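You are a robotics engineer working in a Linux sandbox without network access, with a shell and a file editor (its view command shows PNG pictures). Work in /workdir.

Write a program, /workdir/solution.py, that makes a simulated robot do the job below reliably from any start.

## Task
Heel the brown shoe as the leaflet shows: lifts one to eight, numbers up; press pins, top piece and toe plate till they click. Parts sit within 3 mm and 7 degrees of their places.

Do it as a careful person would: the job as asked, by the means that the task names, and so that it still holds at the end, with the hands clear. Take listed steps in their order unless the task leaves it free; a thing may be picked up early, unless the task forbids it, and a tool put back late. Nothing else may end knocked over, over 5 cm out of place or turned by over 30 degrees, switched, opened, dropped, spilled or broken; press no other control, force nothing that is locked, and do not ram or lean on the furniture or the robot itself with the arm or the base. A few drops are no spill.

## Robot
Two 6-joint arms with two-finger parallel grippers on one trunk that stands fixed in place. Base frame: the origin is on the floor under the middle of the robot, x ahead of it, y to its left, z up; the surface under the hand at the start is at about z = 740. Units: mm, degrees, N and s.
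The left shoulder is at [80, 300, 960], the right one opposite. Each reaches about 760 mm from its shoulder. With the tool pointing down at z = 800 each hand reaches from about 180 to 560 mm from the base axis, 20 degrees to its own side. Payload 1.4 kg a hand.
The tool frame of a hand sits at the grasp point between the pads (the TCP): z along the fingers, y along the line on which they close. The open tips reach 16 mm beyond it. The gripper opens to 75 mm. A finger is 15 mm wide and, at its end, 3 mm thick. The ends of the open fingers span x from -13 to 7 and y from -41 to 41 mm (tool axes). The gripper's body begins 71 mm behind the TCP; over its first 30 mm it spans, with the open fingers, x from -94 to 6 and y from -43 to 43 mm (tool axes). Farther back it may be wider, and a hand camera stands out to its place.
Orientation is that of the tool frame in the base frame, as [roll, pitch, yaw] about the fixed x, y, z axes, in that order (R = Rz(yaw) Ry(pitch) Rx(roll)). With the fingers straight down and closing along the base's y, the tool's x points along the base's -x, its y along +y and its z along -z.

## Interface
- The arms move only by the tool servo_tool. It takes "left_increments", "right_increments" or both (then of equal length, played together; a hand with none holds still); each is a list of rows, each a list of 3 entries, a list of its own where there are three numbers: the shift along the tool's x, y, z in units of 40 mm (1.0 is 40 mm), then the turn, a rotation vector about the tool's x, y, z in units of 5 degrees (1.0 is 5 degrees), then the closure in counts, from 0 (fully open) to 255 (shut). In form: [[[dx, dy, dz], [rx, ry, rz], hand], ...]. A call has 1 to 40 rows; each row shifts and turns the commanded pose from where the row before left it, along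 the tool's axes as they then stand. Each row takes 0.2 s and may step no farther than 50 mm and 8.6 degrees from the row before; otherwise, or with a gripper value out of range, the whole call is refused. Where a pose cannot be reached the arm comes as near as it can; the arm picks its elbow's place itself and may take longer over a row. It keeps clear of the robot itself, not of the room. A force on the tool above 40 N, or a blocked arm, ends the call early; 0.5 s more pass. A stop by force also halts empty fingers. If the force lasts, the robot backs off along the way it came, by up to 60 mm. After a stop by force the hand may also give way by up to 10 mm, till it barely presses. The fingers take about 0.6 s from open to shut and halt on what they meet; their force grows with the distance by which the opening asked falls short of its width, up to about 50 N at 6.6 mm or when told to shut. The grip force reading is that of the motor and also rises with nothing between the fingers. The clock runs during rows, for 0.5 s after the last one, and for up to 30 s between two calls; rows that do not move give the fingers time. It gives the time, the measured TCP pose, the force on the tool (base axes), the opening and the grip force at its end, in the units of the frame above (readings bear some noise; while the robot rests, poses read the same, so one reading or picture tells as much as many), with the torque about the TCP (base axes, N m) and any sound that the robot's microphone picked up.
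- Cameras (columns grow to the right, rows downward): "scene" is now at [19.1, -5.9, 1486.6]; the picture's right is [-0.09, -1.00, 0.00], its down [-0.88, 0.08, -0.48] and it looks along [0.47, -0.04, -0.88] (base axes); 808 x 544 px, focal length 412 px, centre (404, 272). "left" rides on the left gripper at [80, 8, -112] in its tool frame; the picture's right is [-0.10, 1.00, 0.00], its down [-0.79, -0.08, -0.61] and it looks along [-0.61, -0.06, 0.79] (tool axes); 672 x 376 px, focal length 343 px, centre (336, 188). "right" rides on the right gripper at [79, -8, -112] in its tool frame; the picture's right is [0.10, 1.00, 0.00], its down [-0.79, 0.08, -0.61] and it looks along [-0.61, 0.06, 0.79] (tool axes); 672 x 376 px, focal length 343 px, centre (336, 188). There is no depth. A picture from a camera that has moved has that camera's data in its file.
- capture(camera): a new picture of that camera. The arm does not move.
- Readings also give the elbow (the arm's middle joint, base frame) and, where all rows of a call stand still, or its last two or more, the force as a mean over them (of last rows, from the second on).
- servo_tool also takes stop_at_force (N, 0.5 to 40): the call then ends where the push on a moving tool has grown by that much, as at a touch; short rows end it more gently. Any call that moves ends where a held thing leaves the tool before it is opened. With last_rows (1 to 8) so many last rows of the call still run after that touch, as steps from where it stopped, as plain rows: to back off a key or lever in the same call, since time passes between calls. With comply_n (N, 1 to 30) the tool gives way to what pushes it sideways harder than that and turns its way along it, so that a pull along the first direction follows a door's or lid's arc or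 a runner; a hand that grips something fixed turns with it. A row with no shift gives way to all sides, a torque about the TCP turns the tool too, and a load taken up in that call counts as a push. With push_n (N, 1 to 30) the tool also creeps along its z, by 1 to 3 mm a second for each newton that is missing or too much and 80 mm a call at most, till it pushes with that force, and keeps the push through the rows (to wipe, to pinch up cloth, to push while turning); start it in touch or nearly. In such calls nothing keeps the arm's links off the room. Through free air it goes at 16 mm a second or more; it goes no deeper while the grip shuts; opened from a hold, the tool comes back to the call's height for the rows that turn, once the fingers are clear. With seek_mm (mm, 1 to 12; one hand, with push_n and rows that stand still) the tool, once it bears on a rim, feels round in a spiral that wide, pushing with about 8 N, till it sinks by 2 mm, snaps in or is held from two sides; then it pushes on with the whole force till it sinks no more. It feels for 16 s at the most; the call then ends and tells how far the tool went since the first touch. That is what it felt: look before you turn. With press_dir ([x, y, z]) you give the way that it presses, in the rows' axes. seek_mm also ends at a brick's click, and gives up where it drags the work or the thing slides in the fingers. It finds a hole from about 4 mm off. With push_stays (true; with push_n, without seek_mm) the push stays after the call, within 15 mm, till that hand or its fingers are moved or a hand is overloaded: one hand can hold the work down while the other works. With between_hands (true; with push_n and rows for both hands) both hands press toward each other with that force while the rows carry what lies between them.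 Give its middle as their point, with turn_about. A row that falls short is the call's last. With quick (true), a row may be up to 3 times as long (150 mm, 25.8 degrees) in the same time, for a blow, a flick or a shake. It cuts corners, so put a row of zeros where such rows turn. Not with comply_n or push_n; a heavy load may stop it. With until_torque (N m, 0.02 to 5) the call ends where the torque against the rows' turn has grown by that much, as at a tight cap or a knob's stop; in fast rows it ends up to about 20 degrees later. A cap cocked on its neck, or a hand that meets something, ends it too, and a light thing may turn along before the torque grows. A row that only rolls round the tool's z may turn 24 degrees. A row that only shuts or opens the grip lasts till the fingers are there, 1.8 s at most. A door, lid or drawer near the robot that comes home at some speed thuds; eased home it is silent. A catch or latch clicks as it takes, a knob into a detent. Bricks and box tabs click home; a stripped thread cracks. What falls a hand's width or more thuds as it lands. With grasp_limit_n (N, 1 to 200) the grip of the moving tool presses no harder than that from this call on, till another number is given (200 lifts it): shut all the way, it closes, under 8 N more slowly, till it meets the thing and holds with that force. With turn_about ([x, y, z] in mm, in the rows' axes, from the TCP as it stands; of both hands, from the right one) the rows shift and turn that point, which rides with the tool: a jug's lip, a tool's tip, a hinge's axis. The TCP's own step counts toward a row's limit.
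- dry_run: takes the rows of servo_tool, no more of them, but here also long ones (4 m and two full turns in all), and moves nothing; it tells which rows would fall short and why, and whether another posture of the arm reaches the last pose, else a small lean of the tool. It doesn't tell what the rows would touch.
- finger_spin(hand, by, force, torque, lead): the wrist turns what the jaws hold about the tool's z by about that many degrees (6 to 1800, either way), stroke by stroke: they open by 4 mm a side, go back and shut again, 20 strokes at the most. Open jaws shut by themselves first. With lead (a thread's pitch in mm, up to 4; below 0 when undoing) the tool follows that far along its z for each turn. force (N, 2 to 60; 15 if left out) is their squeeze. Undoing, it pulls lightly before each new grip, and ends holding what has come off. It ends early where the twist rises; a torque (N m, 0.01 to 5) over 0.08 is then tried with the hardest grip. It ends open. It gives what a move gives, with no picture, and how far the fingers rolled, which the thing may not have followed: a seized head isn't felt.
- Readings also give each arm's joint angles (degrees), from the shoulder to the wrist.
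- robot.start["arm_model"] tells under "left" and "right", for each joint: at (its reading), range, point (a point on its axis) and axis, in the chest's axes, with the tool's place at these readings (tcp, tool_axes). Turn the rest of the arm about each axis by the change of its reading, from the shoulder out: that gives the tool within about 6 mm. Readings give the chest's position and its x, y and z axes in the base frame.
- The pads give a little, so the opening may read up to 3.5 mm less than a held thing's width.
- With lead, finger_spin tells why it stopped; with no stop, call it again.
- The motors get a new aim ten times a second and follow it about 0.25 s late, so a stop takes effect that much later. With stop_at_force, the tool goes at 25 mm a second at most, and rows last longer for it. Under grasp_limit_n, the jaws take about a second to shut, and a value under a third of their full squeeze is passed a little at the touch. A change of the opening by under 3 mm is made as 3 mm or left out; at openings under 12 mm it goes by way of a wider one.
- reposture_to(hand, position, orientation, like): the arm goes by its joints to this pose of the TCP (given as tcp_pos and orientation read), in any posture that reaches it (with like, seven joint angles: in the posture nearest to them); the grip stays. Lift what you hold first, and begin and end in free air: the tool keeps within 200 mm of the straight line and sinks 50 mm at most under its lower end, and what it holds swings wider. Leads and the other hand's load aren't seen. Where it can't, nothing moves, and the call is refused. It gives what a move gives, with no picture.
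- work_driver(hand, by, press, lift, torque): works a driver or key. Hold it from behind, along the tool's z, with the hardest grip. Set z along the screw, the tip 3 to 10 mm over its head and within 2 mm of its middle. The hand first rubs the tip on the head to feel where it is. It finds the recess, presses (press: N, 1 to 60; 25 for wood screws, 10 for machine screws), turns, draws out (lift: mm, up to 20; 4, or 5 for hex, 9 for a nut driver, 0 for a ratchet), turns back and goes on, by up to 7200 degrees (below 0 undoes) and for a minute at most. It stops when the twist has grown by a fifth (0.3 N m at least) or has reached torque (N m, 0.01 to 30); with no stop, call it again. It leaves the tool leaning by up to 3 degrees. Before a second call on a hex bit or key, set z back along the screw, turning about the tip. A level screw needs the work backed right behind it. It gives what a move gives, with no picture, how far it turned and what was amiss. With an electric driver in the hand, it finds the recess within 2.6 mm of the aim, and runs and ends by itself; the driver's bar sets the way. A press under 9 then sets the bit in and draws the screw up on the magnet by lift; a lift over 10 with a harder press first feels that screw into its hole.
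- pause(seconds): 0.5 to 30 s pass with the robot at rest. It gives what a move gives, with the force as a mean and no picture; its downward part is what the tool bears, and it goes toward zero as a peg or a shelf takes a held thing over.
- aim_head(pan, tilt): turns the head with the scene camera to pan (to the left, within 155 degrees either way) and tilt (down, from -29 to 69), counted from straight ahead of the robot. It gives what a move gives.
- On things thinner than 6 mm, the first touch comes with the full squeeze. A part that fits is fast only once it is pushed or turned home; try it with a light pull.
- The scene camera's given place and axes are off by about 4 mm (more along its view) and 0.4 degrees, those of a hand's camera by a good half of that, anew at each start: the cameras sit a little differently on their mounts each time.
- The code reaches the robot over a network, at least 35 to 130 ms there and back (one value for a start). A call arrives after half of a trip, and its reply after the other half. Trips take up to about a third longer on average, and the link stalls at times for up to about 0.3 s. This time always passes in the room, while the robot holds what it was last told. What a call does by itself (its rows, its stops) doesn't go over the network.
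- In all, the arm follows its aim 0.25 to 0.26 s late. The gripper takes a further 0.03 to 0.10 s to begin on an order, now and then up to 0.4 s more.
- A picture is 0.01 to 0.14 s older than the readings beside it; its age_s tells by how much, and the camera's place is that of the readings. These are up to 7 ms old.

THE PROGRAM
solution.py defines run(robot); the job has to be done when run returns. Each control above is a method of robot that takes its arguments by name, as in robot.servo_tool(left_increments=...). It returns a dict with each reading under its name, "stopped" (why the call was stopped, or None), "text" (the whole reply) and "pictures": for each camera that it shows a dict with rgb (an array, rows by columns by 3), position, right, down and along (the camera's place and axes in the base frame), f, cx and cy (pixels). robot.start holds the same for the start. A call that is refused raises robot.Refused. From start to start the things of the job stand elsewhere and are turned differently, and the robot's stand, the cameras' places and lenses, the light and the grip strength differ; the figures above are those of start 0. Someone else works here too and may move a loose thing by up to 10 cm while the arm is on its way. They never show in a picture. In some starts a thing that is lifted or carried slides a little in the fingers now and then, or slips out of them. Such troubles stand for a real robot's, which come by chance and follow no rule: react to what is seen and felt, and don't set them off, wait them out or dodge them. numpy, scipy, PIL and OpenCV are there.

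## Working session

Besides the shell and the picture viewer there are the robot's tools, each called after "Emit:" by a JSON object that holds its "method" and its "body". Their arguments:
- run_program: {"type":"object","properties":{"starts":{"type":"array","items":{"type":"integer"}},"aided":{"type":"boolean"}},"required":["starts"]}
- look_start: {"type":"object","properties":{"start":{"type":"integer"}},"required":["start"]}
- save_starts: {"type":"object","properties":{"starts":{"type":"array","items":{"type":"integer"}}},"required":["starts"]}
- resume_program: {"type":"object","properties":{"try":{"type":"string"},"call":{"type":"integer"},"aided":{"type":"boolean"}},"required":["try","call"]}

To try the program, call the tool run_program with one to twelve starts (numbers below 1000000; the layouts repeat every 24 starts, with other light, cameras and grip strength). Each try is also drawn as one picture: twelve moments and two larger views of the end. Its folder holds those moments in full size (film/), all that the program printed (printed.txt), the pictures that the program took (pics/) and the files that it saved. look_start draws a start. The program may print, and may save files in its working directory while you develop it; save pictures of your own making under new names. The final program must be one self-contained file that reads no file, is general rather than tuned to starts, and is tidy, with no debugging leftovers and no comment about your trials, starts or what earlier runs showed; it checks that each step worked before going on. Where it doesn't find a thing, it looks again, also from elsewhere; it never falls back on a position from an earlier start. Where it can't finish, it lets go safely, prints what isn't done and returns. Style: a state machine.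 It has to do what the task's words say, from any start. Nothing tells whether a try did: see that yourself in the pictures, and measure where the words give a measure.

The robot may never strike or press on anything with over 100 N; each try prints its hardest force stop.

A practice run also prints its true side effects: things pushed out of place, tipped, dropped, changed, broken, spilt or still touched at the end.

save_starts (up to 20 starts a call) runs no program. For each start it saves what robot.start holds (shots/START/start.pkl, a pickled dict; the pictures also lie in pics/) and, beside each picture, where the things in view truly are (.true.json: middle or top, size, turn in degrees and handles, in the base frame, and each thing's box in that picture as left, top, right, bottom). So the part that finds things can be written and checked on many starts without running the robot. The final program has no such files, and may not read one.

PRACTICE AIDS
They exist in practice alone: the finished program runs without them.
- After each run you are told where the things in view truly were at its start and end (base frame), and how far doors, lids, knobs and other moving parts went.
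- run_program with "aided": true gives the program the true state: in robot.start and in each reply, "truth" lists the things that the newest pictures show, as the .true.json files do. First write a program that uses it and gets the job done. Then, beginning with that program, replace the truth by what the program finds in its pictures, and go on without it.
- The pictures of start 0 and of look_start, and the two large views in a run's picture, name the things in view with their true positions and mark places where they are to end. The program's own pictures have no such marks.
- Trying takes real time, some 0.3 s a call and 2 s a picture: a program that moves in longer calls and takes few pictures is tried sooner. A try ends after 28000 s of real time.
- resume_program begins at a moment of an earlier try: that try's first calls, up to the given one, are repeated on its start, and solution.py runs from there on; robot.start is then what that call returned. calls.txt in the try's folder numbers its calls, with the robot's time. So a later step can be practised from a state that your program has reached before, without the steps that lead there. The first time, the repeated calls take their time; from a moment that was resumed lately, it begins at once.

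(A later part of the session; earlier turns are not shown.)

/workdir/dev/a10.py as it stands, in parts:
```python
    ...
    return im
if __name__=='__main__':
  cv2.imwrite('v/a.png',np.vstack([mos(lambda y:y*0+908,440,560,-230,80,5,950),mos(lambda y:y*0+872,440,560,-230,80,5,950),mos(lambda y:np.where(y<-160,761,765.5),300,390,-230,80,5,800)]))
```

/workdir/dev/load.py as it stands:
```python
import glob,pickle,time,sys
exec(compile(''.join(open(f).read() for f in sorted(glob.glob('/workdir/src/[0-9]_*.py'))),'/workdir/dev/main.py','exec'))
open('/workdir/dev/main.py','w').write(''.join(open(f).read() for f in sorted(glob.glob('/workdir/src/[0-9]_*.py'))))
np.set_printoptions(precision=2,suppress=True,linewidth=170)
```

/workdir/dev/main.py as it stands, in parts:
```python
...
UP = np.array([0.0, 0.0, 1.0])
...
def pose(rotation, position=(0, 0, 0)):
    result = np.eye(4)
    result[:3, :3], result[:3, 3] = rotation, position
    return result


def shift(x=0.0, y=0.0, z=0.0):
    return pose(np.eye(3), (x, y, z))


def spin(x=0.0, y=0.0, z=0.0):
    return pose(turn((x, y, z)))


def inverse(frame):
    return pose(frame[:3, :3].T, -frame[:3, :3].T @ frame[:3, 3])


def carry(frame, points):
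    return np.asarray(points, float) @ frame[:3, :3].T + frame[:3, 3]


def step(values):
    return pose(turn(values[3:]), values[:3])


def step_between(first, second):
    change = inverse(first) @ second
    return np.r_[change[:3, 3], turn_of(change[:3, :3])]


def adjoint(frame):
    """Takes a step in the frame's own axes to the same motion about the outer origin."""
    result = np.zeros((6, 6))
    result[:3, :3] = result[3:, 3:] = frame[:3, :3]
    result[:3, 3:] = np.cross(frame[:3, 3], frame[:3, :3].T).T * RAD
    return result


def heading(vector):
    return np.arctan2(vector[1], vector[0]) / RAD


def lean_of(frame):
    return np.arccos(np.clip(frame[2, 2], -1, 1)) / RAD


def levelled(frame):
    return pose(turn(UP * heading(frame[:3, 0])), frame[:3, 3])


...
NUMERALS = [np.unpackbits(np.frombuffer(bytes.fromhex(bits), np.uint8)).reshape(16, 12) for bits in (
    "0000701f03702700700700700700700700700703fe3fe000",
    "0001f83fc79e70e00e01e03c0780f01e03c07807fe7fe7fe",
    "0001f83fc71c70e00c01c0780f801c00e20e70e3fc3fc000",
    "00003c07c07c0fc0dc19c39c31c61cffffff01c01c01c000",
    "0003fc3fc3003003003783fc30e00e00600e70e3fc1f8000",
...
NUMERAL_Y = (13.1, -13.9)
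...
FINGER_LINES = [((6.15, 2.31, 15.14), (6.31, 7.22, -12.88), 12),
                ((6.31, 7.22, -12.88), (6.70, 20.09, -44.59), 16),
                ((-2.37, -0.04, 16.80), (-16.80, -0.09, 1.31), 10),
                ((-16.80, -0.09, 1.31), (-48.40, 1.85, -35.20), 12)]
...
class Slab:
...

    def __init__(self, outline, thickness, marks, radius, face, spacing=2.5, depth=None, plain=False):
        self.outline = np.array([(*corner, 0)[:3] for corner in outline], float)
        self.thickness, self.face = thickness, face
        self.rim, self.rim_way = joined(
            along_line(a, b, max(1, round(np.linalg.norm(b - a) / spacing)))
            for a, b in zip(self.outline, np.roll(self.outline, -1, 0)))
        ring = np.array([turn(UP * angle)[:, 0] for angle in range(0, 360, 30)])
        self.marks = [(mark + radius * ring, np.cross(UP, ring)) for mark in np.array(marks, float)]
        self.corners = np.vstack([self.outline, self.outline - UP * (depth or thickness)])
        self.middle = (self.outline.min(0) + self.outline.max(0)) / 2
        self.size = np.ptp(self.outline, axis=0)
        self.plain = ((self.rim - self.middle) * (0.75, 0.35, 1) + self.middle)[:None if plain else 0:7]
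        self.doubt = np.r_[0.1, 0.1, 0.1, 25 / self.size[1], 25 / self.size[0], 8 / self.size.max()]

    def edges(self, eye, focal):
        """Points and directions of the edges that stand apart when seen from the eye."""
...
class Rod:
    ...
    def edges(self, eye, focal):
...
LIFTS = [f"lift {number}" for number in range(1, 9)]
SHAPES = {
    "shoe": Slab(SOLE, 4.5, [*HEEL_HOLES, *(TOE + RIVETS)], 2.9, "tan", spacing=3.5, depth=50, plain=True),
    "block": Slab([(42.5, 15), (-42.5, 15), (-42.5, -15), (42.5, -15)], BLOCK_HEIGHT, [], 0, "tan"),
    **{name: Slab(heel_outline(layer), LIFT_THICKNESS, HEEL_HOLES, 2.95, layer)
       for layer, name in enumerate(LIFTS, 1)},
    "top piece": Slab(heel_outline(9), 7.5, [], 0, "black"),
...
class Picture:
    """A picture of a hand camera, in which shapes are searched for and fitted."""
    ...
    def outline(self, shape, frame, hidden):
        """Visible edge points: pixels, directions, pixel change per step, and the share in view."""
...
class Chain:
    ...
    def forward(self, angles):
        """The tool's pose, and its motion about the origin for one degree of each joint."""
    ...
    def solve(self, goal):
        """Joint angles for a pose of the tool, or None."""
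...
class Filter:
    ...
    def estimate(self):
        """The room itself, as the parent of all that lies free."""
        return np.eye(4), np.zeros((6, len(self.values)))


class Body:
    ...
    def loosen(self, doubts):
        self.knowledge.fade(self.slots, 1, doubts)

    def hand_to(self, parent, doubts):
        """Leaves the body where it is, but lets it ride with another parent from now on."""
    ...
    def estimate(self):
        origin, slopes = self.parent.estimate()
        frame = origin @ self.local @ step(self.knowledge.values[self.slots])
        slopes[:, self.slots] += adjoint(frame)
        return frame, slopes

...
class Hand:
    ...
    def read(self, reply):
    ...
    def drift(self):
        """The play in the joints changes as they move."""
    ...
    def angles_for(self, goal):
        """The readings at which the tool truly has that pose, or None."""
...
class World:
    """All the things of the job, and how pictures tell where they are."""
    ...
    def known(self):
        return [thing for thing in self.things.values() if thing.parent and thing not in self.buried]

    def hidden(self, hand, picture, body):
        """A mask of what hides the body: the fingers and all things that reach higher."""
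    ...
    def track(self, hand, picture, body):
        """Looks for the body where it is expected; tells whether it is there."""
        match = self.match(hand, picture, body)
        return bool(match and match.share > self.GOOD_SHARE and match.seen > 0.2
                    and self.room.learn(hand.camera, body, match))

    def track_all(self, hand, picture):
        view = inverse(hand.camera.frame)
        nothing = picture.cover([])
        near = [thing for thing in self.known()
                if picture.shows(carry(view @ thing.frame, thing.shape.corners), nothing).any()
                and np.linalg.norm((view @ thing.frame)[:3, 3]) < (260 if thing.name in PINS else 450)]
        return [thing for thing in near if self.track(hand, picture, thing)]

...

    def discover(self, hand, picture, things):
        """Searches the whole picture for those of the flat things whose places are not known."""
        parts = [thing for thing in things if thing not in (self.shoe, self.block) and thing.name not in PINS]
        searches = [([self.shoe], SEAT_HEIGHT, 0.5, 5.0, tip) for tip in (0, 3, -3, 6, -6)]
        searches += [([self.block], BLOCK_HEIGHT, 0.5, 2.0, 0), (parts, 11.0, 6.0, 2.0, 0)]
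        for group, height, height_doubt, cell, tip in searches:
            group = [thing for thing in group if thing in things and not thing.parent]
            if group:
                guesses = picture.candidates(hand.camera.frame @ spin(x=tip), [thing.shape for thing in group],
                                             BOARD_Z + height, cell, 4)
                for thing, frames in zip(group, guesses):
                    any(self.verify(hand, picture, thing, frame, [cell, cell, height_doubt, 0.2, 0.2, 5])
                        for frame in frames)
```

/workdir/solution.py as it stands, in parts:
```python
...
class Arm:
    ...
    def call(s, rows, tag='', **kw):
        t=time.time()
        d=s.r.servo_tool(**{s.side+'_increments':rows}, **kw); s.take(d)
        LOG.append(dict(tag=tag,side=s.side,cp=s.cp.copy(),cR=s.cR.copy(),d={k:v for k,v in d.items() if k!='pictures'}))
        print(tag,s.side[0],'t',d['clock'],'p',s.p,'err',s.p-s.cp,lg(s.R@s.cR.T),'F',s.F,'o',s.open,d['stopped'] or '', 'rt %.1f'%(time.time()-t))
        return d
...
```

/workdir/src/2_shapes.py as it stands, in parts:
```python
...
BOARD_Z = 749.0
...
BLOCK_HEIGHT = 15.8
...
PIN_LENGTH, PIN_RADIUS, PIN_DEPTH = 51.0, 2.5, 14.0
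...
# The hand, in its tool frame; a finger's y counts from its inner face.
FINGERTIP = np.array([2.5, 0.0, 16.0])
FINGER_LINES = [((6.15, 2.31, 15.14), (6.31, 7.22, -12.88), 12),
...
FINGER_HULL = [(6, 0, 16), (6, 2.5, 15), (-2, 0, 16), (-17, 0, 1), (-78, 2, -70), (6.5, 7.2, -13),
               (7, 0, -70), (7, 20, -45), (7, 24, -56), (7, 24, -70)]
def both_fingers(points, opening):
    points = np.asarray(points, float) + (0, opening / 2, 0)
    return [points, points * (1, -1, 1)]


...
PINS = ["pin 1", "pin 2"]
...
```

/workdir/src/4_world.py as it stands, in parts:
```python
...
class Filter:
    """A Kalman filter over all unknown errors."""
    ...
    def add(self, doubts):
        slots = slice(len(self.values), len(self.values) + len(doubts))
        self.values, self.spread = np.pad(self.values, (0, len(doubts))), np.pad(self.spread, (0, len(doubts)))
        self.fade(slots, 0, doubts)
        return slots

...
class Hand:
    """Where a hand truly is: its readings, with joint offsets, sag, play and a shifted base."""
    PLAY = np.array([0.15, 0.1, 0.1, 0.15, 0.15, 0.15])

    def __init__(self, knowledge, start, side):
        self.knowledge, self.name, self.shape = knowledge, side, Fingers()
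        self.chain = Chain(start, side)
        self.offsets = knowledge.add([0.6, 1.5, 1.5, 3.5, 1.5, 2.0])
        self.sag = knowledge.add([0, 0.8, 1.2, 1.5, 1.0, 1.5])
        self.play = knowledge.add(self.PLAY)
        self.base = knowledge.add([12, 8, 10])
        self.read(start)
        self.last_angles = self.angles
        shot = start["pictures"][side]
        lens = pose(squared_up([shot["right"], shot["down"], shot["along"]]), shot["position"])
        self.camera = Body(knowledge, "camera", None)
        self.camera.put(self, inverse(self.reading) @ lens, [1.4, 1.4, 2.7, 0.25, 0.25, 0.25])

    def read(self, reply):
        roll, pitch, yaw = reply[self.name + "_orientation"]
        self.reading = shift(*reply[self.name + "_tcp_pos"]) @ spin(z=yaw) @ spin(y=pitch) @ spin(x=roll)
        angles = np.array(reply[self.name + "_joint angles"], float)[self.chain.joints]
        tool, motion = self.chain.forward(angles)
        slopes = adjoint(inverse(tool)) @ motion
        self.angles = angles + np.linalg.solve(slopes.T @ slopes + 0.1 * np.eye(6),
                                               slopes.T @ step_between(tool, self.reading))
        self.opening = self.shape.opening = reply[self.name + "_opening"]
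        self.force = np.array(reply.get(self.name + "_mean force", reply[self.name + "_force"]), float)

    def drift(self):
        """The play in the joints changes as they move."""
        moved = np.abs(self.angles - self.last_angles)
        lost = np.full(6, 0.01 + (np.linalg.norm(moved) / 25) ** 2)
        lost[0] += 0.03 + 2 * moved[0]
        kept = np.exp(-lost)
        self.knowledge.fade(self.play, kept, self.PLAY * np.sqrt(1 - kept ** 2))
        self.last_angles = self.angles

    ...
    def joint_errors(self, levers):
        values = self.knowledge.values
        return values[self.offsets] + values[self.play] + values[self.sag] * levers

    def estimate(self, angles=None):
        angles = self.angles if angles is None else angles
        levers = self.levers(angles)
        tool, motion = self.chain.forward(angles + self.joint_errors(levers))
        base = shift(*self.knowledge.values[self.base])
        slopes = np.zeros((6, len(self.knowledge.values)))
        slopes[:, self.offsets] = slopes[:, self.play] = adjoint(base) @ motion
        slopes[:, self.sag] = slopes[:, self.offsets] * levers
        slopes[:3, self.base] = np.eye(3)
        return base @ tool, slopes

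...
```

```bash
cd /workdir; cat > src/5_arm.py <<'E'
# ---------------------------------------------------------------- moving an arm

class Setback(Exception):
    """A step did not work out."""


def raised(frame, height):
    return shift(z=height) @ frame


def hand_pose(point, yaw, tilt):
    """The tool's pose with the fingertips at the point, leaning forward by tilt toward yaw."""
    return shift(*point) @ spin(z=yaw) @ spin(y=180 - tilt) @ shift(*-FINGERTIP)


class Arm(Hand):
    """Moves a hand whose joints are soft and stick: far, finely, and with a given force."""
    STIFFNESS = np.array([80, 80, 80, 10, 10, 10]) * RAD  # N m for each degree
    STICKING = np.array([0.3, 0.9, -0.9, 0.6, 0.45, 0.45])  # lead at which a joint breaks loose
    TRAILING = np.array([0.2, 0.6, 0.6, 0.4, 0.3, 0.3])  # lead at which it comes to rest
    DROOP = np.array([0, 0.25, 0, 0, 0, 0])
    SHAKE = (2, -1.8, 1.6, -1.45, 1.3, -1.15, 1, -0.85, 0)
    SHOULDER = np.eye(6)[1]

    def __init__(self, robot, knowledge, side):
        super().__init__(knowledge, robot.start, side)
        self.robot = robot
        self.aim, self.aim_angles = self.reading, self.angles
        self.closure = 0
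        self.clicks = 0
        self.outward = np.sign(self.chain.points[0][1])

    def comfort(self, angles):
        """Degrees to spare before a joint's limit or a stretched elbow."""
        if angles is None:
            return -np.inf
        low, high = self.chain.limits.T
        return min((angles - low).min(), (high - angles).min(), angles[2] - 32)

    def send(self, frames, **options):
        """Aims at the poses in turn; tells whether all of them were played."""
        rows = []
        for frame in frames:
            count = int(np.ceil(max(np.linalg.norm(step_between(self.aim, frame).reshape(2, 3), axis=1) / (48, 8.4))))
            for left in range(max(count, 1), 0, -1):
                change = step_between(self.aim, frame) / left
                rows.append([(change[:3] / 40).tolist(), (change[3:] / 5).tolist(), self.closure])
                self.aim = self.aim @ step(change)
        for first in range(0, len(rows), 40):
            reply = self.robot.servo_tool(**{self.name + "_increments": rows[first:first + 40]}, **options)
            self.read(reply)
            self.clicks += reply["text"].count("click")
            if reply["stopped"] or "out of reach" in reply["text"]:
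                self.aim, self.aim_angles = self.reading, self.angles
                return False
        return True

    def play(self, path, **options):
        self.aim_angles = path[-1]
        if not self.send([self.chain.forward(angles)[0] for angles in path], **options):
            raise Setback("the arm was stopped")

    def line(self, start, end, pace=38):
        """Joint angles from start to end, about pace millimetres of the tool apart."""
        change = step_between(self.chain.forward(start)[0], self.chain.forward(end)[0]).reshape(2, 3)
        count = int(max(np.linalg.norm(change, axis=1) * (1, 5)) / pace) + 1
        return list(np.linspace(start, end, count + 1)[1:])

    def settle(self, goal, shaken=range(6), by_way_of=()):
        """Brings the joints to the goal. A fading shake frees those named from their friction."""
        way = goal - self.angles
        shaken = np.isin(range(6), shaken)
        aim = goal - self.DROOP + np.where(shaken | (np.abs(way) < 0.02), 0, self.TRAILING * np.sign(way))
        if len(by_way_of):
            way = np.zeros(6)
        self.play([*by_way_of] + [aim - way * max(0, 0.7 - 0.25 * index) + self.STICKING * shaken * size
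                                  for index, size in enumerate(self.SHAKE)])

    def approach(self, goal, spot, leeway, rounds=3):
        """Brings the spot (a frame on the tool) to the goal, with as few joints as will do it."""
        for _ in range(rounds):
            frame, slopes = self.estimate()
            miss = step_between(frame @ spot, goal) / leeway
            if np.abs(miss).max() < 1:
                return
            slopes = adjoint(inverse(frame @ spot)) @ slopes[:, self.offsets] / np.array(leeway)[:, None]
            for joints in ([3, 4, 5], [2, 3, 4, 5], [1, 2, 3, 4, 5], [0, 2, 3, 4, 5], [0, 1, 2, 3, 4, 5]):
                part = slopes[:, joints]
                change = np.linalg.solve(part.T @ part + 0.003 * np.eye(len(joints)), part.T @ miss)
                if np.abs(miss - part @ change).max() < 0.6:
                    break
            angles = self.angles.copy()
            angles[joints] += change
            self.settle(angles, [j for j in joints if j != 1 or abs(angles[1] - self.angles[1]) < 0.6])

    def swing(self, height):
        """Raises or lowers the hand by its shoulder alone, which keeps it true sideways."""
        way = height / (7 * self.levers(self.angles)[1])
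        rest = self.angles - self.DROOP
        self.play([rest + self.SHOULDER * (way + self.TRAILING[1] * np.sign(way)) * share for share in (0.5, 0.75, 1)])

    def bearing(self, force, point):
        """The aim at which the point of the hand (in the room) pushes with that force."""
        frame, slopes = self.estimate()
        levers = (adjoint(shift(*-point)) @ slopes[:, self.offsets])[:3] / RAD / 1000
        return self.angles - self.DROOP + levers.T @ force / self.STIFFNESS

    def grip(self, opening, **options):
        self.closure = int(round(255 * (1 - np.clip(opening / 75, 0, 1))))
        self.play([self.aim_angles], **options)


E
python - <<'E'
s=open('/workdir/src/2_shapes.py').read().replace("FINGERTIP = np.array([2.5, 0.0, 16.0])","FINGERTIP = np.array([2.0, 0.0, 12.3])  # the middle of a finger's rounded end")
open('/workdir/src/2_shapes.py','w').write(s)
E
cat > src/6_bench.py <<'E'
# ---------------------------------------------------------------- getting about and looking

class Bench:
    """Both arms over the board: free ways for them, and looking for things."""
    BODY = np.array([*itertools.product((-96, -45, 7), (-70, 0, 70), (-71, -115)),
                     *itertools.product((65, 98), (-25, 25), (-95, -125))], float)
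    CLEAR = 20.0

    def __init__(self, robot):
        self.robot = robot
        self.world = World()
        self.things, self.shoe, self.block = self.world.things, self.world.shoe, self.world.block
        self.arms = [Arm(robot, self.world.room, side) for side in ("left", "right")]
        self.parked = set()
        for arm in self.arms:
            self.world.track(arm, Picture(robot.start["pictures"][arm.name]), arm)

    def load(self, arm):
        return next((thing for thing in self.things.values() if thing.parent is arm), None)

    def room_for(self, arm):
        """A function that tells how far the hand, at a pose, and its load are from all obstacles."""
        points = [self.BODY, *both_fingers(FINGER_HULL, arm.opening)]
        if self.load(arm):
            points.append(carry(self.load(arm).local, self.load(arm).shape.corners))
        points = np.vstack(points)
        boxes = [(np.eye(4), (-2000, -2000), (2000, 2000, BOARD_Z + 17))]
        if self.shoe.parent:
            boxes += [(inverse(self.shoe.frame), (-236, -50), (-70, 50, 40)),
                      (inverse(self.shoe.frame), (-70, -38), (53, 38, 40))]
        if any(self.things[name].parent is self.block for name in PINS):
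            boxes.append((inverse(self.block.frame), (-27, -5), (27, 5, PIN_LENGTH - BLOCK_HEIGHT)))

        def room(frame):
            gaps = []
            for view, low, high in boxes:
                local = carry(view @ frame, points)
                gaps.append(np.c_[local - high, low - local[:, :2]].max(1).min())
            return min(gaps)
        return room

    def way_out(self, arm, angles, room):
        """Joint angles that lead straight up from the given ones until the hand is clear."""
        path, frame = [angles], arm.estimate(angles)[0]
        while room(frame) < self.CLEAR + 5 and len(path) < 16:
            higher = arm.angles_for(raised(frame, 15))
            if arm.comfort(higher) < 2:
                higher = path[-1] - 2 * arm.SHOULDER
            path.append(higher)
            frame = arm.estimate(higher)[0]
        return path

    def route(self, arm, goal):
        """Joint angles that lead over all obstacles to the goal angles."""
        room = self.room_for(arm)
        out, back = self.way_out(arm, arm.angles, room), self.way_out(arm, goal, room)

        @functools.cache
        def free(start, end):
            return all(room(arm.estimate(angles)[0]) > self.CLEAR for angles in arm.line(np.array(start), np.array(end), 20))

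        bends = [np.array([0, -back_by, fold * back_by, 0, 0, 0])
                 for back_by in (0, 6, 12, 18, 25, 33) for fold in (0, 0.6)]
        for first, second in sorted(itertools.product(bends[1:], repeat=2), key=lambda pair: np.abs(pair).sum()):
            stops = [out[-1], out[-1] + first, back[-1] + second, back[-1]]
            legs = [(start, end) for start, end in zip(stops, stops[1:]) if np.any(start != end)]
            if all(free(tuple(start), tuple(end)) for start, end in legs):
                return out[1:] + [angles for leg in legs for angles in arm.line(*leg)] + back[::-1]
        raise Setback("there is no free way for the hand")

    def park(self, arm):
        if arm not in self.parked:
            home = hand_pose((290, 420 * arm.outward, 950), 28 * arm.outward, 10)
            arm.play(self.route(arm, arm.angles_for(home)))
            self.parked.add(arm)

    def travel(self, arm, goal, exactly=False):
        """Takes the tool to the goal pose, with the other arm out of the way."""
        angles = arm.angles_for(goal)
        if arm.comfort(angles) < 1:
            raise Setback("the place is out of reach")
        for other in self.arms:
            if other is not arm:
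                self.park(other)
        self.parked.discard(arm)
        if exactly:
            arm.settle(angles, by_way_of=self.route(arm, angles))
        else:
            arm.play(self.route(arm, angles))

    def picture(self, arm):
        arm.drift()
        return Picture(self.robot.capture(camera=arm.name)["pictures"][arm.name])

    def look(self, arm):
        """Takes a picture and learns from it; gives the things that are where they were expected."""
        return self.world.track_all(arm, self.picture(arm))

    def viewpoint(self, arm, point, yaw, tilt=0):
        """A pose with the fingertips at the point, tilted no more than the reach demands."""
        poses = (hand_pose(point, yaw, more) for more in range(tilt, 56, 4))
        return next((frame for frame in poses if arm.comfort(arm.angles_for(frame)) > 5), None)

    def scan(self, arm, frame):
        """Looks from that pose for all flat things whose places are not known."""
        self.travel(arm, frame)
        picture = self.picture(arm)
        self.world.track(arm, picture, arm)
        self.world.track_all(arm, picture)
        self.world.discover(arm, picture, [self.shoe])
        if self.shoe.parent:
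            self.world.discover(arm, picture, list(self.things.values()))


E
cat > dev/tail.py <<'E'


# ======== development harness
import pickle as _pk, time as _tm, traceback as _tb, os as _os
np.set_printoptions(precision=2, suppress=True, linewidth=200)
class _Log:
    f=None; calls=0; pics=0; truth={}; clock=0; replies=[]; t0=_tm.time()
def say(*a): print('[%d %.0f]'%(_Log.calls,_Log.clock),*a,file=_Log.f,flush=True)
class _Robot:
    def __init__(s,r): s.r=r; s.start=r.start; s.Refused=r.Refused
    def __getattr__(s,name):
        def call(**kw):
            _Log.calls+=1
            d=getattr(s.r,name)(**kw); _Log.clock=d.get('clock',_Log.clock)
            for t in d.get('truth',[]): _Log.truth[t['name']]=t
            e=dict(d); e['pictures']={k:{**v,'rgb':cv2.imencode('.png',np.asarray(v['rgb']))[1]} for k,v in d.get('pictures',{}).items()}
            _pk.dump((name,kw,e),_Log.rec); _Log.rec.flush()
            odd={k:v for k,v in d.items() if not k.startswith(('left_','right_','chest','clock','text','pictures','truth','head')) and v is not None}
            if odd: say('!!',name,odd)
            return d
        return call
def _overlay(world,hand,picture,tag=''):
    im=cv2.resize(np.clip(picture.colours[...,::-1],0,255).astype(np.uint8),None,fx=2,fy=2,interpolation=cv2.INTER_CUBIC)
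    for t in world.known():
        for u in picture.outline(t.shape,inverse(hand.camera.frame)@t.frame,world.hidden(hand,picture,t))[0]:
            cv2.circle(im,tuple(int(round(x*2+.5)) for x in u),0,(0,255,0),-1)
    cv2.putText(im,'%d %s'%(_Log.calls,tag),(5,570),0,.8,(0,255,255),2); cv2.imwrite('o%03d.jpg'%_Log.calls,im,[1,92])
def _wrap(cls,name,after):
    old=getattr(cls,name)
    def new(s,*a,**k):
        r=old(s,*a,**k); after(s,r,*a,**k); return r
    setattr(cls,name,new)
_notes=[]
def _m(s,m,hand,picture,body):
    if m and body is not hand: _notes.append((body,m.share,m.seen,step_between(inverse(hand.camera.frame)@body.frame,m.frame)))
_wrap(World,'match',_m)
def _ta(s,r,hand,picture,*a,**k):
    say('look',hand.name[0],' '.join('%s%s:%.2f/%.2f%s'%('' if b in r else '~',b.name.replace('lift ','L'),a,c,d.round(1) if b is getattr(_Log,'part',None) or b is s.shoe else '') for b,a,c,d in _notes)); _notes.clear()
    _overlay(s,hand,picture)
_wrap(World,'track_all',_ta)
_wrap(World,'discover',lambda s,r,*a,**k:_notes.clear())
_wrap(World,'verify',lambda s,r,h,p,t,*a:r and say('found',t.name,t.frame[:3,3],'%.1f'%heading(t.frame[:3,0])))
_wrap(Arm,'settle',lambda s,r,goal,shaken=range(6),**k:say('  settle',list(shaken),s.angles.round(),'dq',s.angles-goal,'dp',s.chain.forward(s.angles)[0][:3,3]-s.chain.forward(goal)[0][:3,3]))
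_run=run
def run(robot):
    _Log.f=open('log.txt','w'); _Log.rec=open('rec.pkl','wb'); _pk.dump(dict(robot.start),_Log.rec)
    try: _run(_Robot(robot))
    except Exception: say(_tb.format_exc()); print(_tb.format_exc()[-500:])
    say('real time %.0f'%(_tm.time()-_Log.t0))
E
cat > dev/x1.py <<'E'
def survey(B):
    for arm in B.arms: arm.play(arm.line(arm.angles,arm.angles_for(B.viewpoint(arm,carry(arm.frame,FINGERTIP)+(-30,0,90),0))))
    for arm in B.arms[::-1]:
        s=arm.outward
        for x,y,z,yaw,tilt in[(400,110,985,-15,10),(340,20,960,0,0),(400,300,950,0,0),(450,250,950,-40,12)]:
            B.scan(arm,B.viewpoint(arm,(x,s*y,z),s*yaw,tilt))
    for n,x in zip(PINS,(-22.5,22.5)): B.things[n].put(B.block,shift(x,0,-BLOCK_HEIGHT),[.3,.3,.3,1,1,0])
    say([t.name for t in B.things.values() if not t.parent])
def tip(arm): return carry(arm.frame,FINGERTIP)
def run(robot):
    B=Bench(robot); survey(B); A=B.arms[0]; W=B.world
    for name,hx in zip(PINS,(-11,11)):
        pin=B.things[name]; _Log.part=pin; yaw=-20; tilt=28
        A.grip(22)
        G=lambda h:hand_pose(carry(pin.frame,(0,0,36+h)),yaw,tilt)
        spot=inverse(hand_pose((0,0,0),0,tilt))
        B.travel(A,G(35),True); B.look(A)
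        A.approach(G(0)@spot,spot,[1,1.5,2.5,1.5,3,5]); B.look(A); say('miss',step_between(A.frame@spot,G(0)@spot))
        A.approach(G(0)@spot,spot,[1,1.5,2.5,1.5,3,5])
        A.grip(0); say('opening',A.opening); pin.loosen([.3,.3,.1,1.5,1.5,0]); B.look(A)
        pin.hand_to(A,[.2,.2,.2,.5,.5,0]); say('inhand',carry(inverse(A.frame)@pin.frame,[(0,0,0),(0,0,51)]).ravel())
        hole=lambda h:B.shoe.frame@shift(hx,0,h)
        def inh():
            T=inverse(A.frame)@pin.frame; return T@spin(z=-heading((inverse(spot)@T)[:3,0]))
        goal=lambda h:shift(*hole(h)[:3,3])@spin(z=yaw)
        B.travel(A,goal(22)@inverse(inh()),True); pin.loosen([.3,.3,.3,1,1,0]); B.look(A); say('inhand',carry(inverse(A.frame)@pin.frame,[(0,0,0),(0,0,51)]).ravel())
        for i in range(3):
            A.approach(goal(6),inh(),[.5,.5,3,1.5,1.5,8]); B.look(A); m=step_between(goal(0),A.frame@inh()); say('pin at',m)
            if abs(m[:2]).max()<.6: break
        A.swing(-m[2]-6); say('pin at',step_between(goal(0),A.frame@inh()),A.force); B.look(A)
        for f in(4,8,12,16,20,25,30):
            c=A.clicks; A.play(A.line(A.aim_angles,A.bearing(-f*UP,tip(A)),12)); say(f,'pin at',step_between(goal(0),A.frame@inh()),A.force,A.aim_angles-A.angles)
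            if A.clicks>c: break
        A.play(A.line(A.aim_angles,A.bearing(0*UP,tip(A)),25)); pin.loosen([1,1,2,2,2,0]); B.look(A); say('pin at',step_between(goal(0),A.frame@inh()))
        A.grip(14); pin.put(B.shoe,shift(hx,0,-14),[.3,.3,3,1,1,0])
        B.travel(A,B.viewpoint(A,hole(65)[:3,3],0)); B.look(A); say('pin',step_between(B.shoe.frame,pin.frame))
    for k,name in enumerate(['lift 1','lift 3']):
        P=B.things[name]; _Log.part=P; tilt=30
        grasp=hand_pose((P.shape.middle[0],0,-2),-90,tilt); spot=inverse(grasp)
        A.grip(75); B.travel(A,raised(P.frame@grasp,24),True); B.look(A)
        A.approach(P.frame,spot,[1,1.5,1,1,3,2]); B.look(A); say('miss',step_between(A.frame@spot,P.frame))
        A.approach(P.frame,spot,[1.5,1.5,1,1,3,2]); say('miss',step_between(A.frame@spot,P.frame))
        A.grip(0,grasp_limit_n=20); say('opening',A.opening); P.hand_to(A,[1.5,1,1,3,2,3])
        inh=lambda:inverse(A.frame)@P.frame
        goal=lambda h:B.shoe.frame@shift(0,0,37+4+h)
        B.travel(A,goal(22)@inverse(inh()),True); B.look(A); say('inhand',step_between(spot,inh()),A.opening)
        for i in range(3):
            A.approach(goal(6),inh(),[.5,.5,3,2,2,1.5]); B.look(A); m=step_between(goal(0),P.frame); say('lift at',m)
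            if abs(m[:2]).max()<.6: break
        A.swing(-m[2]-7); say('lift at',step_between(goal(0),P.frame),A.force); B.look(A); say('lift at',step_between(goal(0),P.frame))
        A.play(A.line(A.aim_angles,A.angles_for(B.shoe.frame@shift(0,0,8+4*k)@inverse(inh())),8)); say('lift at',step_between(goal(0),P.frame),A.force)
        A.grip(75); P.put(B.shoe,shift(z=4+4*k),[.4,.4,2,2,2,1.5])
        B.travel(A,B.viewpoint(A,goal(25)[:3,3],0)); B.shoe.loosen([1,1,0,0,0,.5]); B.look(A); say('lift',step_between(B.shoe.frame,P.frame))
E
cat src/[1-6]_*.py dev/x1.py dev/tail.py > solution.py
```

```text
(no output)
```

Emit:
{"method": "run_program", "body": {"starts": [6], "aided": true}}

```text
start 6: the program ran to its end; ended at 0 s after 0 calls; force stops 0; side effects: none; picture: runs/007_start6/film.png
truly, at the start (base frame, mm): number one heel lift middle [540.0, 405.0, 760.0], turned -90.0 degrees; number two heel lift middle [425.0, -181.0, 760.0], turned -90.0 degrees; number three heel lift middle [425.0, 297.0, 760.0], turned -90.0 degrees; number four heel lift middle [540.0, -289.0, 760.0], turned -90.0 degrees; number five heel lift middle [540.0, 295.0, 760.0], turned -90.0 degrees; number six heel lift middle [425.0, 398.0, 760.0], turned -90.0 degrees; number seven heel lift middle [425.0, -293.0, 760.0], turned -90.0 degrees; number eight heel lift middle [540.0, -189.0, 760.0], turned -90.0 degrees; rubber top piece middle [345.0, 130.0, 762.0], turned -90.0 degrees; toe plate middle [344.0, -97.0, 757.0], turned -90.0 degrees; heel building board middle [455.0, 55.0, 752.0], turned -90.0 degrees; brown lasted shoe middle [500.0, 25.0, 828.0], turned -90.0 degrees; blue sock middle [706.0, -369.0, 743.0], its own corners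 (two of the hem, then the upper outer ends) [[647.0, -511.0, 745.0], [777.0, -379.0, 744.0], [722.0, -205.0, 745.0], [664.0, -227.0, 748.0]], the middle of its top edge [693.0, -389.0, 743.0], 100% lying open; right-foot sandal sole middle [555.0, 260.0, 524.0], turned 90.0 degrees; right-foot cork footbed middle [555.0, 392.0, 514.0], turned 90.0 degrees; yellow duster middle [783.0, 409.0, 756.0], its own corners [[884.0, 457.0, 741.0], [858.0, 344.0, 741.0], [793.0, 309.0, 771.0], [671.0, 414.0, 741.0]], 36% lying open
truly, at the end (base frame, mm): number one heel lift middle [540.0, 405.0, 760.0], turned -90.0 degrees; number two heel lift middle [425.0, -181.0, 760.0], turned -90.0 degrees; number three heel lift middle [425.0, 297.0, 760.0], turned -90.0 degrees; number four heel lift middle [540.0, -289.0, 760.0], turned -90.0 degrees; number five heel lift middle [540.0, 295.0, 760.0], turned -90.0 degrees; number six heel lift middle [425.0, 398.0, 760.0], turned -90.0 degrees; number seven heel lift middle [425.0, -293.0, 760.0], turned -90.0 degrees; number eight heel lift middle [540.0, -189.0, 760.0], turned -90.0 degrees; rubber top piece middle [345.0, 130.0, 762.0], turned -90.0 degrees; toe plate middle [344.0, -97.0, 757.0], turned -90.0 degrees; heel building board middle [455.0, 55.0, 752.0], turned -90.0 degrees; brown lasted shoe middle [500.0, 25.0, 828.0], turned -90.0 degrees; blue sock middle [706.0, -369.0, 743.0], its own corners (two of the hem, then the upper outer ends) [[647.0, -511.0, 745.0], [777.0, -379.0, 744.0], [722.0, -205.0, 745.0], [664.0, -227.0, 748.0]], the middle of its top edge [693.0, -389.0, 743.0], 100% lying open; right-foot sandal sole middle [555.0, 260.0, 524.0], turned 90.0 degrees; right-foot cork footbed middle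 [555.0, 392.0, 514.0], turned 90.0 degrees; yellow duster middle [783.0, 409.0, 756.0], its own corners [[884.0, 457.0, 741.0], [858.0, 344.0, 741.0], [793.0, 309.0, 771.0], [671.0, 414.0, 741.0]], 36% lying open
t(robot))
         ~~~~^^^^^^^^^^^^^^^
  File "solution.py", line 975, in run
    B=Bench(robot); survey(B); A=B.arms[0]; W=B.world
                    ~~~~~~^^^
  File "solution.py", line 966, in survey
    for arm in B.arms: arm.play(arm.line(arm.angles,arm.angles_for(B.viewpoint(arm,carry(arm.frame,FINGERTIP)+(-30,0,90),0))))
                       ~~~~~~~~^^^^^^^^^^^^^^^^^^^^^^^^^^^^^^^^^^^^^^^^^^^^^^^^^^^^^^^^^^^^^^^^^^^^^^^^^^^^^^^^^^^^^^^^^^^^^^^
TypeError: 'slice' object is not callable
```

```bash
cd /workdir; cat runs/007*/log.txt | cut -c1-220
```

```text
[0 0] Traceback (most recent call last):
  File "solution.py", line 1064, in run
    try: _run(_Robot(robot))
         ~~~~^^^^^^^^^^^^^^^
  File "solution.py", line 975, in run
    B=Bench(robot); survey(B); A=B.arms[0]; W=B.world
                    ~~~~~~^^^
  File "solution.py", line 966, in survey
    for arm in B.arms: arm.play(arm.line(arm.angles,arm.angles_for(B.viewpoint(arm,carry(arm.frame,FINGERTIP)+(-30,0,90),0))))
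                       ~~~~~~~~^^^^^^^^^^^^^^^^^^^^^^^^^^^^^^^^^^^^^^^^^^^^^^^^^^^^^^^^^^^^^^^^^^^^^^^^^^^^^^^^^^^^^^^^^^^^^^^
TypeError: 'slice' object is not callable

[0 0] real time 0
```

```bash
cd /workdir; sed -i 's/self\.play = knowledge/self.slack = knowledge/; s/fade(self\.play/fade(self.slack/; s/values\[self\.play\]/values[self.slack]/; s/slopes\[:, self\.play\]/slopes[:, self.slack]/; s/PLAY/SLACK/g; s/sag, play and/sag, slack and/; s/The play in the/The slack in the/' src/4_world.py
cat > dev/mock.py <<'E'
"""A crude stand-in for the robot: catches Python errors and planning failures before a real try."""
import sys,os,runpy
from load import *
class Mock:
    class Refused(Exception): pass
    def __init__(s,st,fault=None):
        S=pickle.load(open(f'/workdir/shots/{st}/start.pkl','rb')); s.S=S; s.fault=fault
        B={0:(455,-45),1:(405,55),2:(505,55),3:(505,5),4:(505,-45),6:(455,55),10:(455,-95),11:(455,105),12:(455,5),19:(505,-95)}[st]
        at=lambda x,y,z:shift(x+B[0]-455,y+B[1]+45,z)@spin(z=90)
        s.T={'shoe':at(500.2,16,871.4),'block':at(345,-87.5,764.8),'top piece':at(345,28,765.5),'toe plate':at(345,-190,761.6),'pin 1':at(345,-110,749),'pin 2':at(345,-65,749)}
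        for k,(x,y) in enumerate([(540,270),(425,-315),(425,165),(540,-420),(540,165),(425,270),(425,-420),(540,-315)],1): s.T[f'lift {k}']=at(x,y+23,762)
        s.H={k:Hand(Filter(),S,k) for k in('left','right')}; s.cmd={k:h.reading for k,h in s.H.items()}; s.pose=dict(s.cmd); s.open={k:75. for k in s.H}; s.held={k:None for k in s.H}; s.F={k:np.zeros(3) for k in s.H}
        s.t=0; s.n=0; s.np=0; s.done=set(); s.text=''; s.start={**S,**s.reply(),'pictures':{k:s.shot(k) for k in s.H}}
    def reply(s):
        d=dict(clock=s.t,stopped=None,text=s.text); s.text=''
        from scipy.spatial.transform import Rotation as Rot
        for k,T in s.pose.items(): d.update({k+'_tcp_pos':T[:3,3],k+'_orientation':Rot.from_matrix(T[:3,:3]).as_euler('xyz',True),k+'_joint angles':np.insert(s.H[k].chain.solve(T),2,0),k+'_opening':s.open[k],k+'_force':s.F[k]})
        return d
    def pause(s,seconds): s.t+=seconds; return s.reply()
    def floor(s,p,name=None):
        l=carry(inverse(s.T['shoe']),p); n=sum(k in s.done for k in LIFTS)
        if name in PINS and abs(abs(l[0])-11)<2 and abs(l[1])<2: return 857.4
        if -22<l[0]<26 and abs(l[1])<22: return 871.4+4*n+7.5*('top piece' in s.done)
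        if -60<l[0]<52 and abs(l[1])<33: return 871.4
        if -233<l[0]<-100 and abs(l[1])<40: return 907.5+3.5*('toe plate' in s.done)
        l=carry(inverse(s.T['block']),p)
        return 764.8 if name not in PINS and abs(l[0])<42 and abs(l[1])<15 else 749
    def sunk(s,k,T):
        d=max(s.floor(p)-p[2]+3.8 for p in carry(T,np.vstack(both_fingers([FINGERTIP],s.open[k]))))
        if s.held[k]:
            n,L=s.held[k]; p=(T@L)[:3,3]; d=max(d,s.floor(p,n)-p[2]+getattr(SHAPES[n],'thickness',0))
        return d
    def drop(s,k):
        n=s.held[k][0]; s.held[k]=None; T=s.T[n]
        if n in PINS and T[2,2]<0: T=T@shift(z=51)@spin(x=180)
        z=s.floor(T[:3,3],n)
        if n in PINS and (T[2,3]>z+12 or lean_of(T)>20): s.T[n]=shift(T[0,3],T[1,3],751.5)@spin(z=heading(T[:3,2]))@spin(y=90); return
        T=levelled(T); T[2,3]=z+getattr(SHAPES[n],'thickness',0); s.T[n]=T
        if z>800: s.done.add(n)
    def servo_tool(s,**kw):
        s.n+=1; s.t+=.5
        for k in s.H:
            for d,r,g in kw.get(k+'_increments',[]):
                assert np.linalg.norm(d)<=1.25 and np.linalg.norm(r)<=1.72
                s.t+=.2; s.cmd[k]=s.cmd[k]@step(np.r_[np.array(d)*40,np.array(r)*5]); ch=s.H[k].chain; q=ch.solve(s.cmd[k])
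                if q is None or (q<ch.limits[:,0]).any() or (q>ch.limits[:,1]).any(): print('MOCK unreachable',s.n,q)
            if k+'_increments' not in kw: continue
            q0=ch.solve(s.pose[k]); e=q+Arm.DROOP-q0
            if len(kw[k+'_increments'])<9: e=np.sign(e)*np.maximum(abs(e)-Arm.TRAILING,0)
            deep=s.sunk(k,ch.forward(q0+e)[0]); s.F[k]=UP*max(0,deep)*.3
            if deep>0 and s.sunk(k,s.pose[k])>-9: s.pose[k]=raised(s.pose[k],s.sunk(k,s.pose[k]))
            else: s.pose[k]=raised(ch.forward(q0+e)[0],max(deep,0))
            if deep>40: s.text='a click'
            o=75*(1-g/255); T=s.pose[k]
            if s.held[k]: s.T[s.held[k][0]]=T@s.held[k][1]
            if s.held[k] and o>s.open[k]: s.drop(k)
            if not s.held[k]:
                was=s.open[k]; s.open[k]=o
                for n,O in s.T.items():
                    c=carry(inverse(T)@O,SHAPES[n].corners); l=carry(inverse(O)@T,FINGERTIP); C=SHAPES[n].corners
                    if n not in('shoe','block') and (l>C.min(0)-2).all() and (l<C.max(0)+2).all() and o<np.ptp(c[:,1])<was: s.held[k]=n,inverse(T)@O; s.open[k]=np.ptp(c[:,1])-.5; s.done.discard(n)
            if s.fault: s.fault(s,k)
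        return s.reply()
    def capture(s,camera): s.np+=1; return dict(pictures={camera:s.shot(camera)},stopped=None,text='')
    def shot(s,k):
        C=s.pose[k]@s.H[k].camera.local; V=inverse(C); im=np.full((752,1344,3),(140,125,95),np.uint8)
        def poly(T,P,col,hull=False):
            P=carry(V@T,P)
            if (P[:,2]<10).any(): P=P[P[:,2]>10]
            if len(P)<3: return
            u=((P[:,:2]/P[:,2:]*686.2+(671.5,375.5))*16).astype(np.int32); cv2.fillPoly(im,[cv2.convexHull(u) if hull else u],tuple(map(float,col)),8,4)
        for n,T in sorted(s.T.items(),key=lambda e:e[1][2,3]+(51*e[1][2,2] if e[0] in PINS else 0)):
            S=SHAPES[n]
            if n in PINS: poly(T,S.edges(inverse(V@T)[:3,3],343)[0],(105,95,90),True); continue
            col=np.array({'tan':(185,145,85),'black':(30,30,33),'grey':(130,130,135)}.get(S.face) or((130,65,40),(215,180,120))[S.face%2])
            poly(T,S.outline-UP*S.thickness,col*.6); poly(T,S.outline,col)
            for m,_ in S.marks: poly(T,m,(50,35,20))
            if n in LIFTS:
                for y,x in zip(*np.nonzero(NUMERALS[S.face-1])):
                    for c in NUMERAL_Y: poly(T,np.array([(.4,.4,0),(.4,-.4,0),(-.4,-.4,0),(-.4,.4,0)])+(5.5-x,y-7.5+c,0),((235,)*3,(50,40,30))[S.face%2])
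        for f in both_fingers([FINGER_LINES[1][1],FINGER_LINES[0][1],FINGER_LINES[0][0],*FINGER_LINES[2][:2],FINGER_LINES[3][1],(7,0,-70),(7,24,-70)],s.open[k]): poly(s.pose[k],f,(45,45,48))
        return dict(rgb=cv2.resize(im,(672,376),interpolation=cv2.INTER_AREA),f=343.1,cx=336,cy=188,position=C[:3,3],right=C[:3,0],down=C[:3,1],along=C[:3,2])
def go(st,fault=None):
    d=f'/tmp/mock{st}'; os.system(f'rm -rf {d}; mkdir -p {d}'); os.chdir(d); M=Mock(st,fault); t=time.time()
    runpy.run_path('/workdir/solution.py')['run'](M); print('mock',st,'done',len(M.done),'calls',M.n,'pics',M.np,'sim %.0f real %.0f'%(M.t,time.time()-t))
if __name__=='__main__':
    for a in sys.argv[1:]: go(int(a))
E
cat src/[1-6]_*.py dev/x1.py dev/tail.py > solution.py; python dev/mock.py 6; grep -v -e settle -e found /tmp/mock6/log.txt | cut -c1-150 | tail -12; python -c "
import pickle;print({k:v for k,v in pickle.load(open('shots/0/start.pkl','rb'))['pictures']['left'].items() if k in('cx','cy')})"
```

```text
mock 6 done 2 calls 70 pics 36 sim 136 real 8
[96 123] opening 64.29225921370903
[98 129] look l shoe:1.00/0.33[ 0.2  0.2  0.   0.  -0.  -0. ] L1:0.94/0.43 L3:1.00/0.85[-0.  -0.2 -0.2 -0.2  0.  -0. ] ~pin 1:0.19/0.91 ~pin 2:0.10/0.
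[98 129] inhand [-0.03  0.37  0.06 -0.77  0.06  0.11] 64.29225921370903
[100 131] look l shoe:1.00/0.45[ 0.   0.   0.1 -0.  -0.  -0. ] L1:0.67/0.65 L3:0.98/0.85[-0. -0. -0. -0. -0.  0.] ~pin 1:0.20/0.62 ~pin 2:0.10/0.66
[100 131] lift at [ 0.18  0.29  5.99 -0.31  0.16 -0.02]
[101 133] lift at [ 0.73  1.58 -7.19  1.21 -0.52 -0.02] [0. 0. 0.]
[102 133] look l shoe:1.00/0.46[-0.1 -0.   0.1  0.   0.  -0. ] ~L1:0.60/0.55 L3:1.00/0.57[-0.  0.  0. -0.  0.  0.] L5:1.00/0.32 ~pin 1:0.16/1.00 ~pin 
[102 133] lift at [ 0.78  1.6  -7.27  1.24 -0.5  -0.01]
[103 134] lift at [ -0.71  -1.66 -24.24  -0.38   0.22  -0.01] [0. 0. 0.]
[106 136] look l shoe:1.00/0.39[ 0.  -0.3  0.  -0.1  0.  -0.1] L1:0.92/0.68 L3:0.88/0.71[-0.1 -0.3  1.6  1.2 -0.2 -0.3] L5:1.00/0.48 ~pin 1:0.16/1.00 
[106 136] lift [-0.15 -0.19  9.74  1.03 -0.23 -0.22]
[106 136] real time 8
{'cx': 336.0, 'cy': 188.0}
```

```bash
cd /workdir; python - <<'E'
s=open('src/5_arm.py').read()
s=s.replace('''    def swing(self, height):''','''    def swung(self, frame, height):
        """Where a frame on the hand gets to when the shoulder alone raises it by that height."""
        motion = adjoint(inverse(frame)) @ self.estimate()[1][:, self.offsets] @ self.SHOULDER
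        return frame @ step(motion * height / (frame[2, :3] @ motion[:3]))

    def swing(self, height):''')
open('src/5_arm.py','w').write(s)
s=open('dev/x1.py').read()
s=s.replace("A.approach(goal(6),","A.approach(A.swung(goal(0),6),").replace("m=step_between(goal(0),A.frame@inh()); say","m=miss(A,goal(0),A.frame@inh()); say").replace("m=step_between(goal(0),P.frame); say","m=miss(A,goal(0),P.frame); say")
s=s.replace("def tip(","""def miss(A,g,f):
    h=f[2,3]-g[2,3]; m=step_between(g,A.swung(f,-h)); m[2]=h; return m
def tip(""")
open('dev/x1.py','w').write(s)
E
cat src/[1-6]_*.py dev/x1.py dev/tail.py > solution.py; python dev/mock.py 6; grep 'lift at' /tmp/mock6/log.txt | tail -4
```

```text
mock 6 done 2 calls 69 pics 36 sim 135 real 8
[99 130] lift at [ 0.19  0.3   6.01  0.18 -0.12  0.03]
[100 131] lift at [ 0.52  1.08 -7.18  1.   -0.49  0.03] [0. 0. 0.]
[101 131] lift at [ 0.5   1.12 -7.22  1.03 -0.49  0.03]
[102 132] lift at [ -0.81  -1.72 -23.73  -0.47   0.19   0.03] [0. 0. 0.]
```

Emit:
{"method": "run_program", "body": {"starts": [6], "aided": true}}

```text
start 6: the program ran to its end; ended at 28 s after 21 calls; force stops 0; side effects: none; picture: runs/008_start6/film.png
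truly, at the start (base frame, mm): number one heel lift middle [540.0, 405.0, 760.0], turned -90.0 degrees; number two heel lift middle [425.0, -181.0, 760.0], turned -90.0 degrees; number three heel lift middle [425.0, 297.0, 760.0], turned -90.0 degrees; number four heel lift middle [540.0, -289.0, 760.0], turned -90.0 degrees; number five heel lift middle [540.0, 295.0, 760.0], turned -90.0 degrees; number six heel lift middle [425.0, 398.0, 760.0], turned -90.0 degrees; number seven heel lift middle [425.0, -293.0, 760.0], turned -90.0 degrees; number eight heel lift middle [540.0, -189.0, 760.0], turned -90.0 degrees; rubber top piece middle [345.0, 130.0, 762.0], turned -90.0 degrees; toe plate middle [344.0, -97.0, 757.0], turned -90.0 degrees; heel building board middle [455.0, 55.0, 752.0], turned -90.0 degrees; brown lasted shoe middle [500.0, 25.0, 828.0], turned -90.0 degrees; blue sock middle [706.0, -369.0, 743.0], its own corners (two of the hem, then the upper outer ends) [[647.0, -511.0, 745.0], [777.0, -379.0, 744.0], [722.0, -205.0, 745.0], [664.0, -227.0, 748.0]], the middle of its top edge [693.0, -389.0, 743.0], 100% lying open; right-foot sandal sole middle [555.0, 260.0, 524.0], turned 90.0 degrees; right-foot cork footbed middle [555.0, 392.0, 514.0], turned 90.0 degrees; yellow duster middle [783.0, 409.0, 756.0], its own corners [[884.0, 457.0, 741.0], [858.0, 344.0, 741.0], [793.0, 309.0, 771.0], [671.0, 414.0, 741.0]], 36% lying open
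truly, at the end (base frame, mm): number one heel lift middle [540.0, 405.0, 760.0], turned -90.0 degrees; number two heel lift middle [425.0, -181.0, 760.0], turned -90.0 degrees; number three heel lift middle [425.0, 297.0, 760.0], turned -90.0 degrees; number four heel lift middle [540.0, -289.0, 760.0], turned -90.0 degrees; number five heel lift middle [540.0, 295.0, 760.0], turned -90.0 degrees; number six heel lift middle [425.0, 398.0, 760.0], turned -90.0 degrees; number seven heel lift middle [425.0, -293.0, 760.0], turned -90.0 degrees; number eight heel lift middle [540.0, -189.0, 760.0], turned -90.0 degrees; heel pin middle [345.0, 35.0, 775.0], turned -90.0 degrees; heel pin middle [345.0, -10.0, 775.0], turned -90.0 degrees; rubber top piece middle [345.0, 130.0, 762.0], turned -90.0 degrees; toe plate middle [344.0, -97.0, 757.0], turned -90.0 degrees; brown lasted shoe middle [500.0, 25.0, 828.0], turned -90.0 degrees; heel building board middle [455.0, 55.0, 752.0], turned -90.0 degrees; yellow right-foot shoe last middle [90.0, -648.0, 1074.0], turned 99.0 degrees; heel leaflet middle [793.0, 74.0, 873.0], turned -81.0 degrees
arry(pin.frame,(0,0,36+h)),yaw,tilt)
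                               ^^^^^^^^^
  File "solution.py", line 586, in frame
    return self.estimate()[0]
           ~~~~~~~~~~~~~^^
  File "solution.py", line 579, in estimate
    origin, slopes = self.parent.estimate()
                     ~~~~~~~~~~~~~~~~~~~~^^
  File "solution.py", line 579, in estimate
    origin, slopes = self.parent.estimate()
                     ^^^^^^^^^^^^^^^^^^^^
AttributeError: 'NoneType' object has no attribute 'estimate'
```

```bash
cd /workdir; cat runs/008*/log.txt | sed 's/  */ /g' | cut -c1-190
```

```text
[1 1] !! servo_tool {"left joints allow a turn about the tool's z of": [120.0, -120.0]}
[2 2] !! servo_tool {"right joints allow a turn about the tool's z of": [120.0, -120.0]}
[3 4] !! servo_tool {"left joints allow a turn about the tool's z of": [120.0, -120.0]}
[4 6] !! servo_tool {"right joints allow a turn about the tool's z of": [100.0, -130.0]}
[5 6] !! capture {'taken': ''}
[5 6] look r 
[6 8] !! servo_tool {"right joints allow a turn about the tool's z of": [70.0, -170.0]}
[7 8] !! capture {'taken': ''}
[7 8] look r 
[8 11] !! servo_tool {"right joints allow a turn about the tool's z of": [120.0, -120.0]}
[9 11] !! capture {'taken': ''}
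[9 11] look r 
[10 13] !! servo_tool {"right joints allow a turn about the tool's z of": [150.0, -80.0]}
[11 13] !! capture {'taken': ''}
[11 13] look r 
[12 16] !! servo_tool {"right joints allow a turn about the tool's z of": [120.0, -120.0], 'the right forearm leant on something, up to 19 N': ''}
[13 19] !! servo_tool {"left joints allow a turn about the tool's z of": [130.0, -100.0], 'the right forearm leant on something, up to 15 N': ''}
[14 19] !! capture {'taken': ''}
[14 19] look l 
[15 21] !! servo_tool {"left joints allow a turn about the tool's z of": [170.0, -70.0], 'the right forearm leant on something, up to 14 N': ''}
[16 21] !! capture {'taken': ''}
[16 21] look l 
[17 24] !! servo_tool {"left joints allow a turn about the tool's z of": [120.0, -120.0], 'the right forearm leant on something, up to 15 N': ''}
[18 24] !! capture {'taken': ''}
[18 24] look l 
[19 26] !! servo_tool {"left joints allow a turn about the tool's z of": [80.0, -150.0], 'the right forearm leant on something, up to 14 N': ''}
[20 26] !! capture {'taken': ''}
[20 26] look l 
[20 26] ['shoe', 'block', 'lift 1', 'lift 2', 'lift 3', 'lift 4', 'lift 5', 'lift 6', 'lift 7', 'lift 8', 'top piece', 'toe plate']
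[21 28] !! servo_tool {"left joints allow a turn about the tool's z of": [80.0, -150.0], 'the right forearm leant on something, up to 13 N': ''}
[21 28] Traceback (most recent call last):
 File "solution.py", line 1071, in run
 try: _run(_Robot(robot))
 ~~~~^^^^^^^^^^^^^^^
 File "solution.py", line 988, in run
 B.travel(A,G(35),True); B.look(A)
 ~^^^^
 File "solution.py", line 986, in <lambda>
 G=lambda h:hand_pose(carry(pin.frame,(0,0,36+h)),yaw,tilt)
 ^^^^^^^^^
 File "solution.py", line 586, in frame
 return self.estimate()[0]
 ~~~~~~~~~~~~~^^
 File "solution.py", line 579, in estimate
 origin, slopes = self.parent.estimate()
 ~~~~~~~~~~~~~~~~~~~~^^
 File "solution.py", line 579, in estimate
 origin, slopes = self.parent.estimate()
 ^^^^^^^^^^^^^^^^^^^^
AttributeError: 'NoneType' object has no attribute 'estimate'

[21 28] real time 26
```

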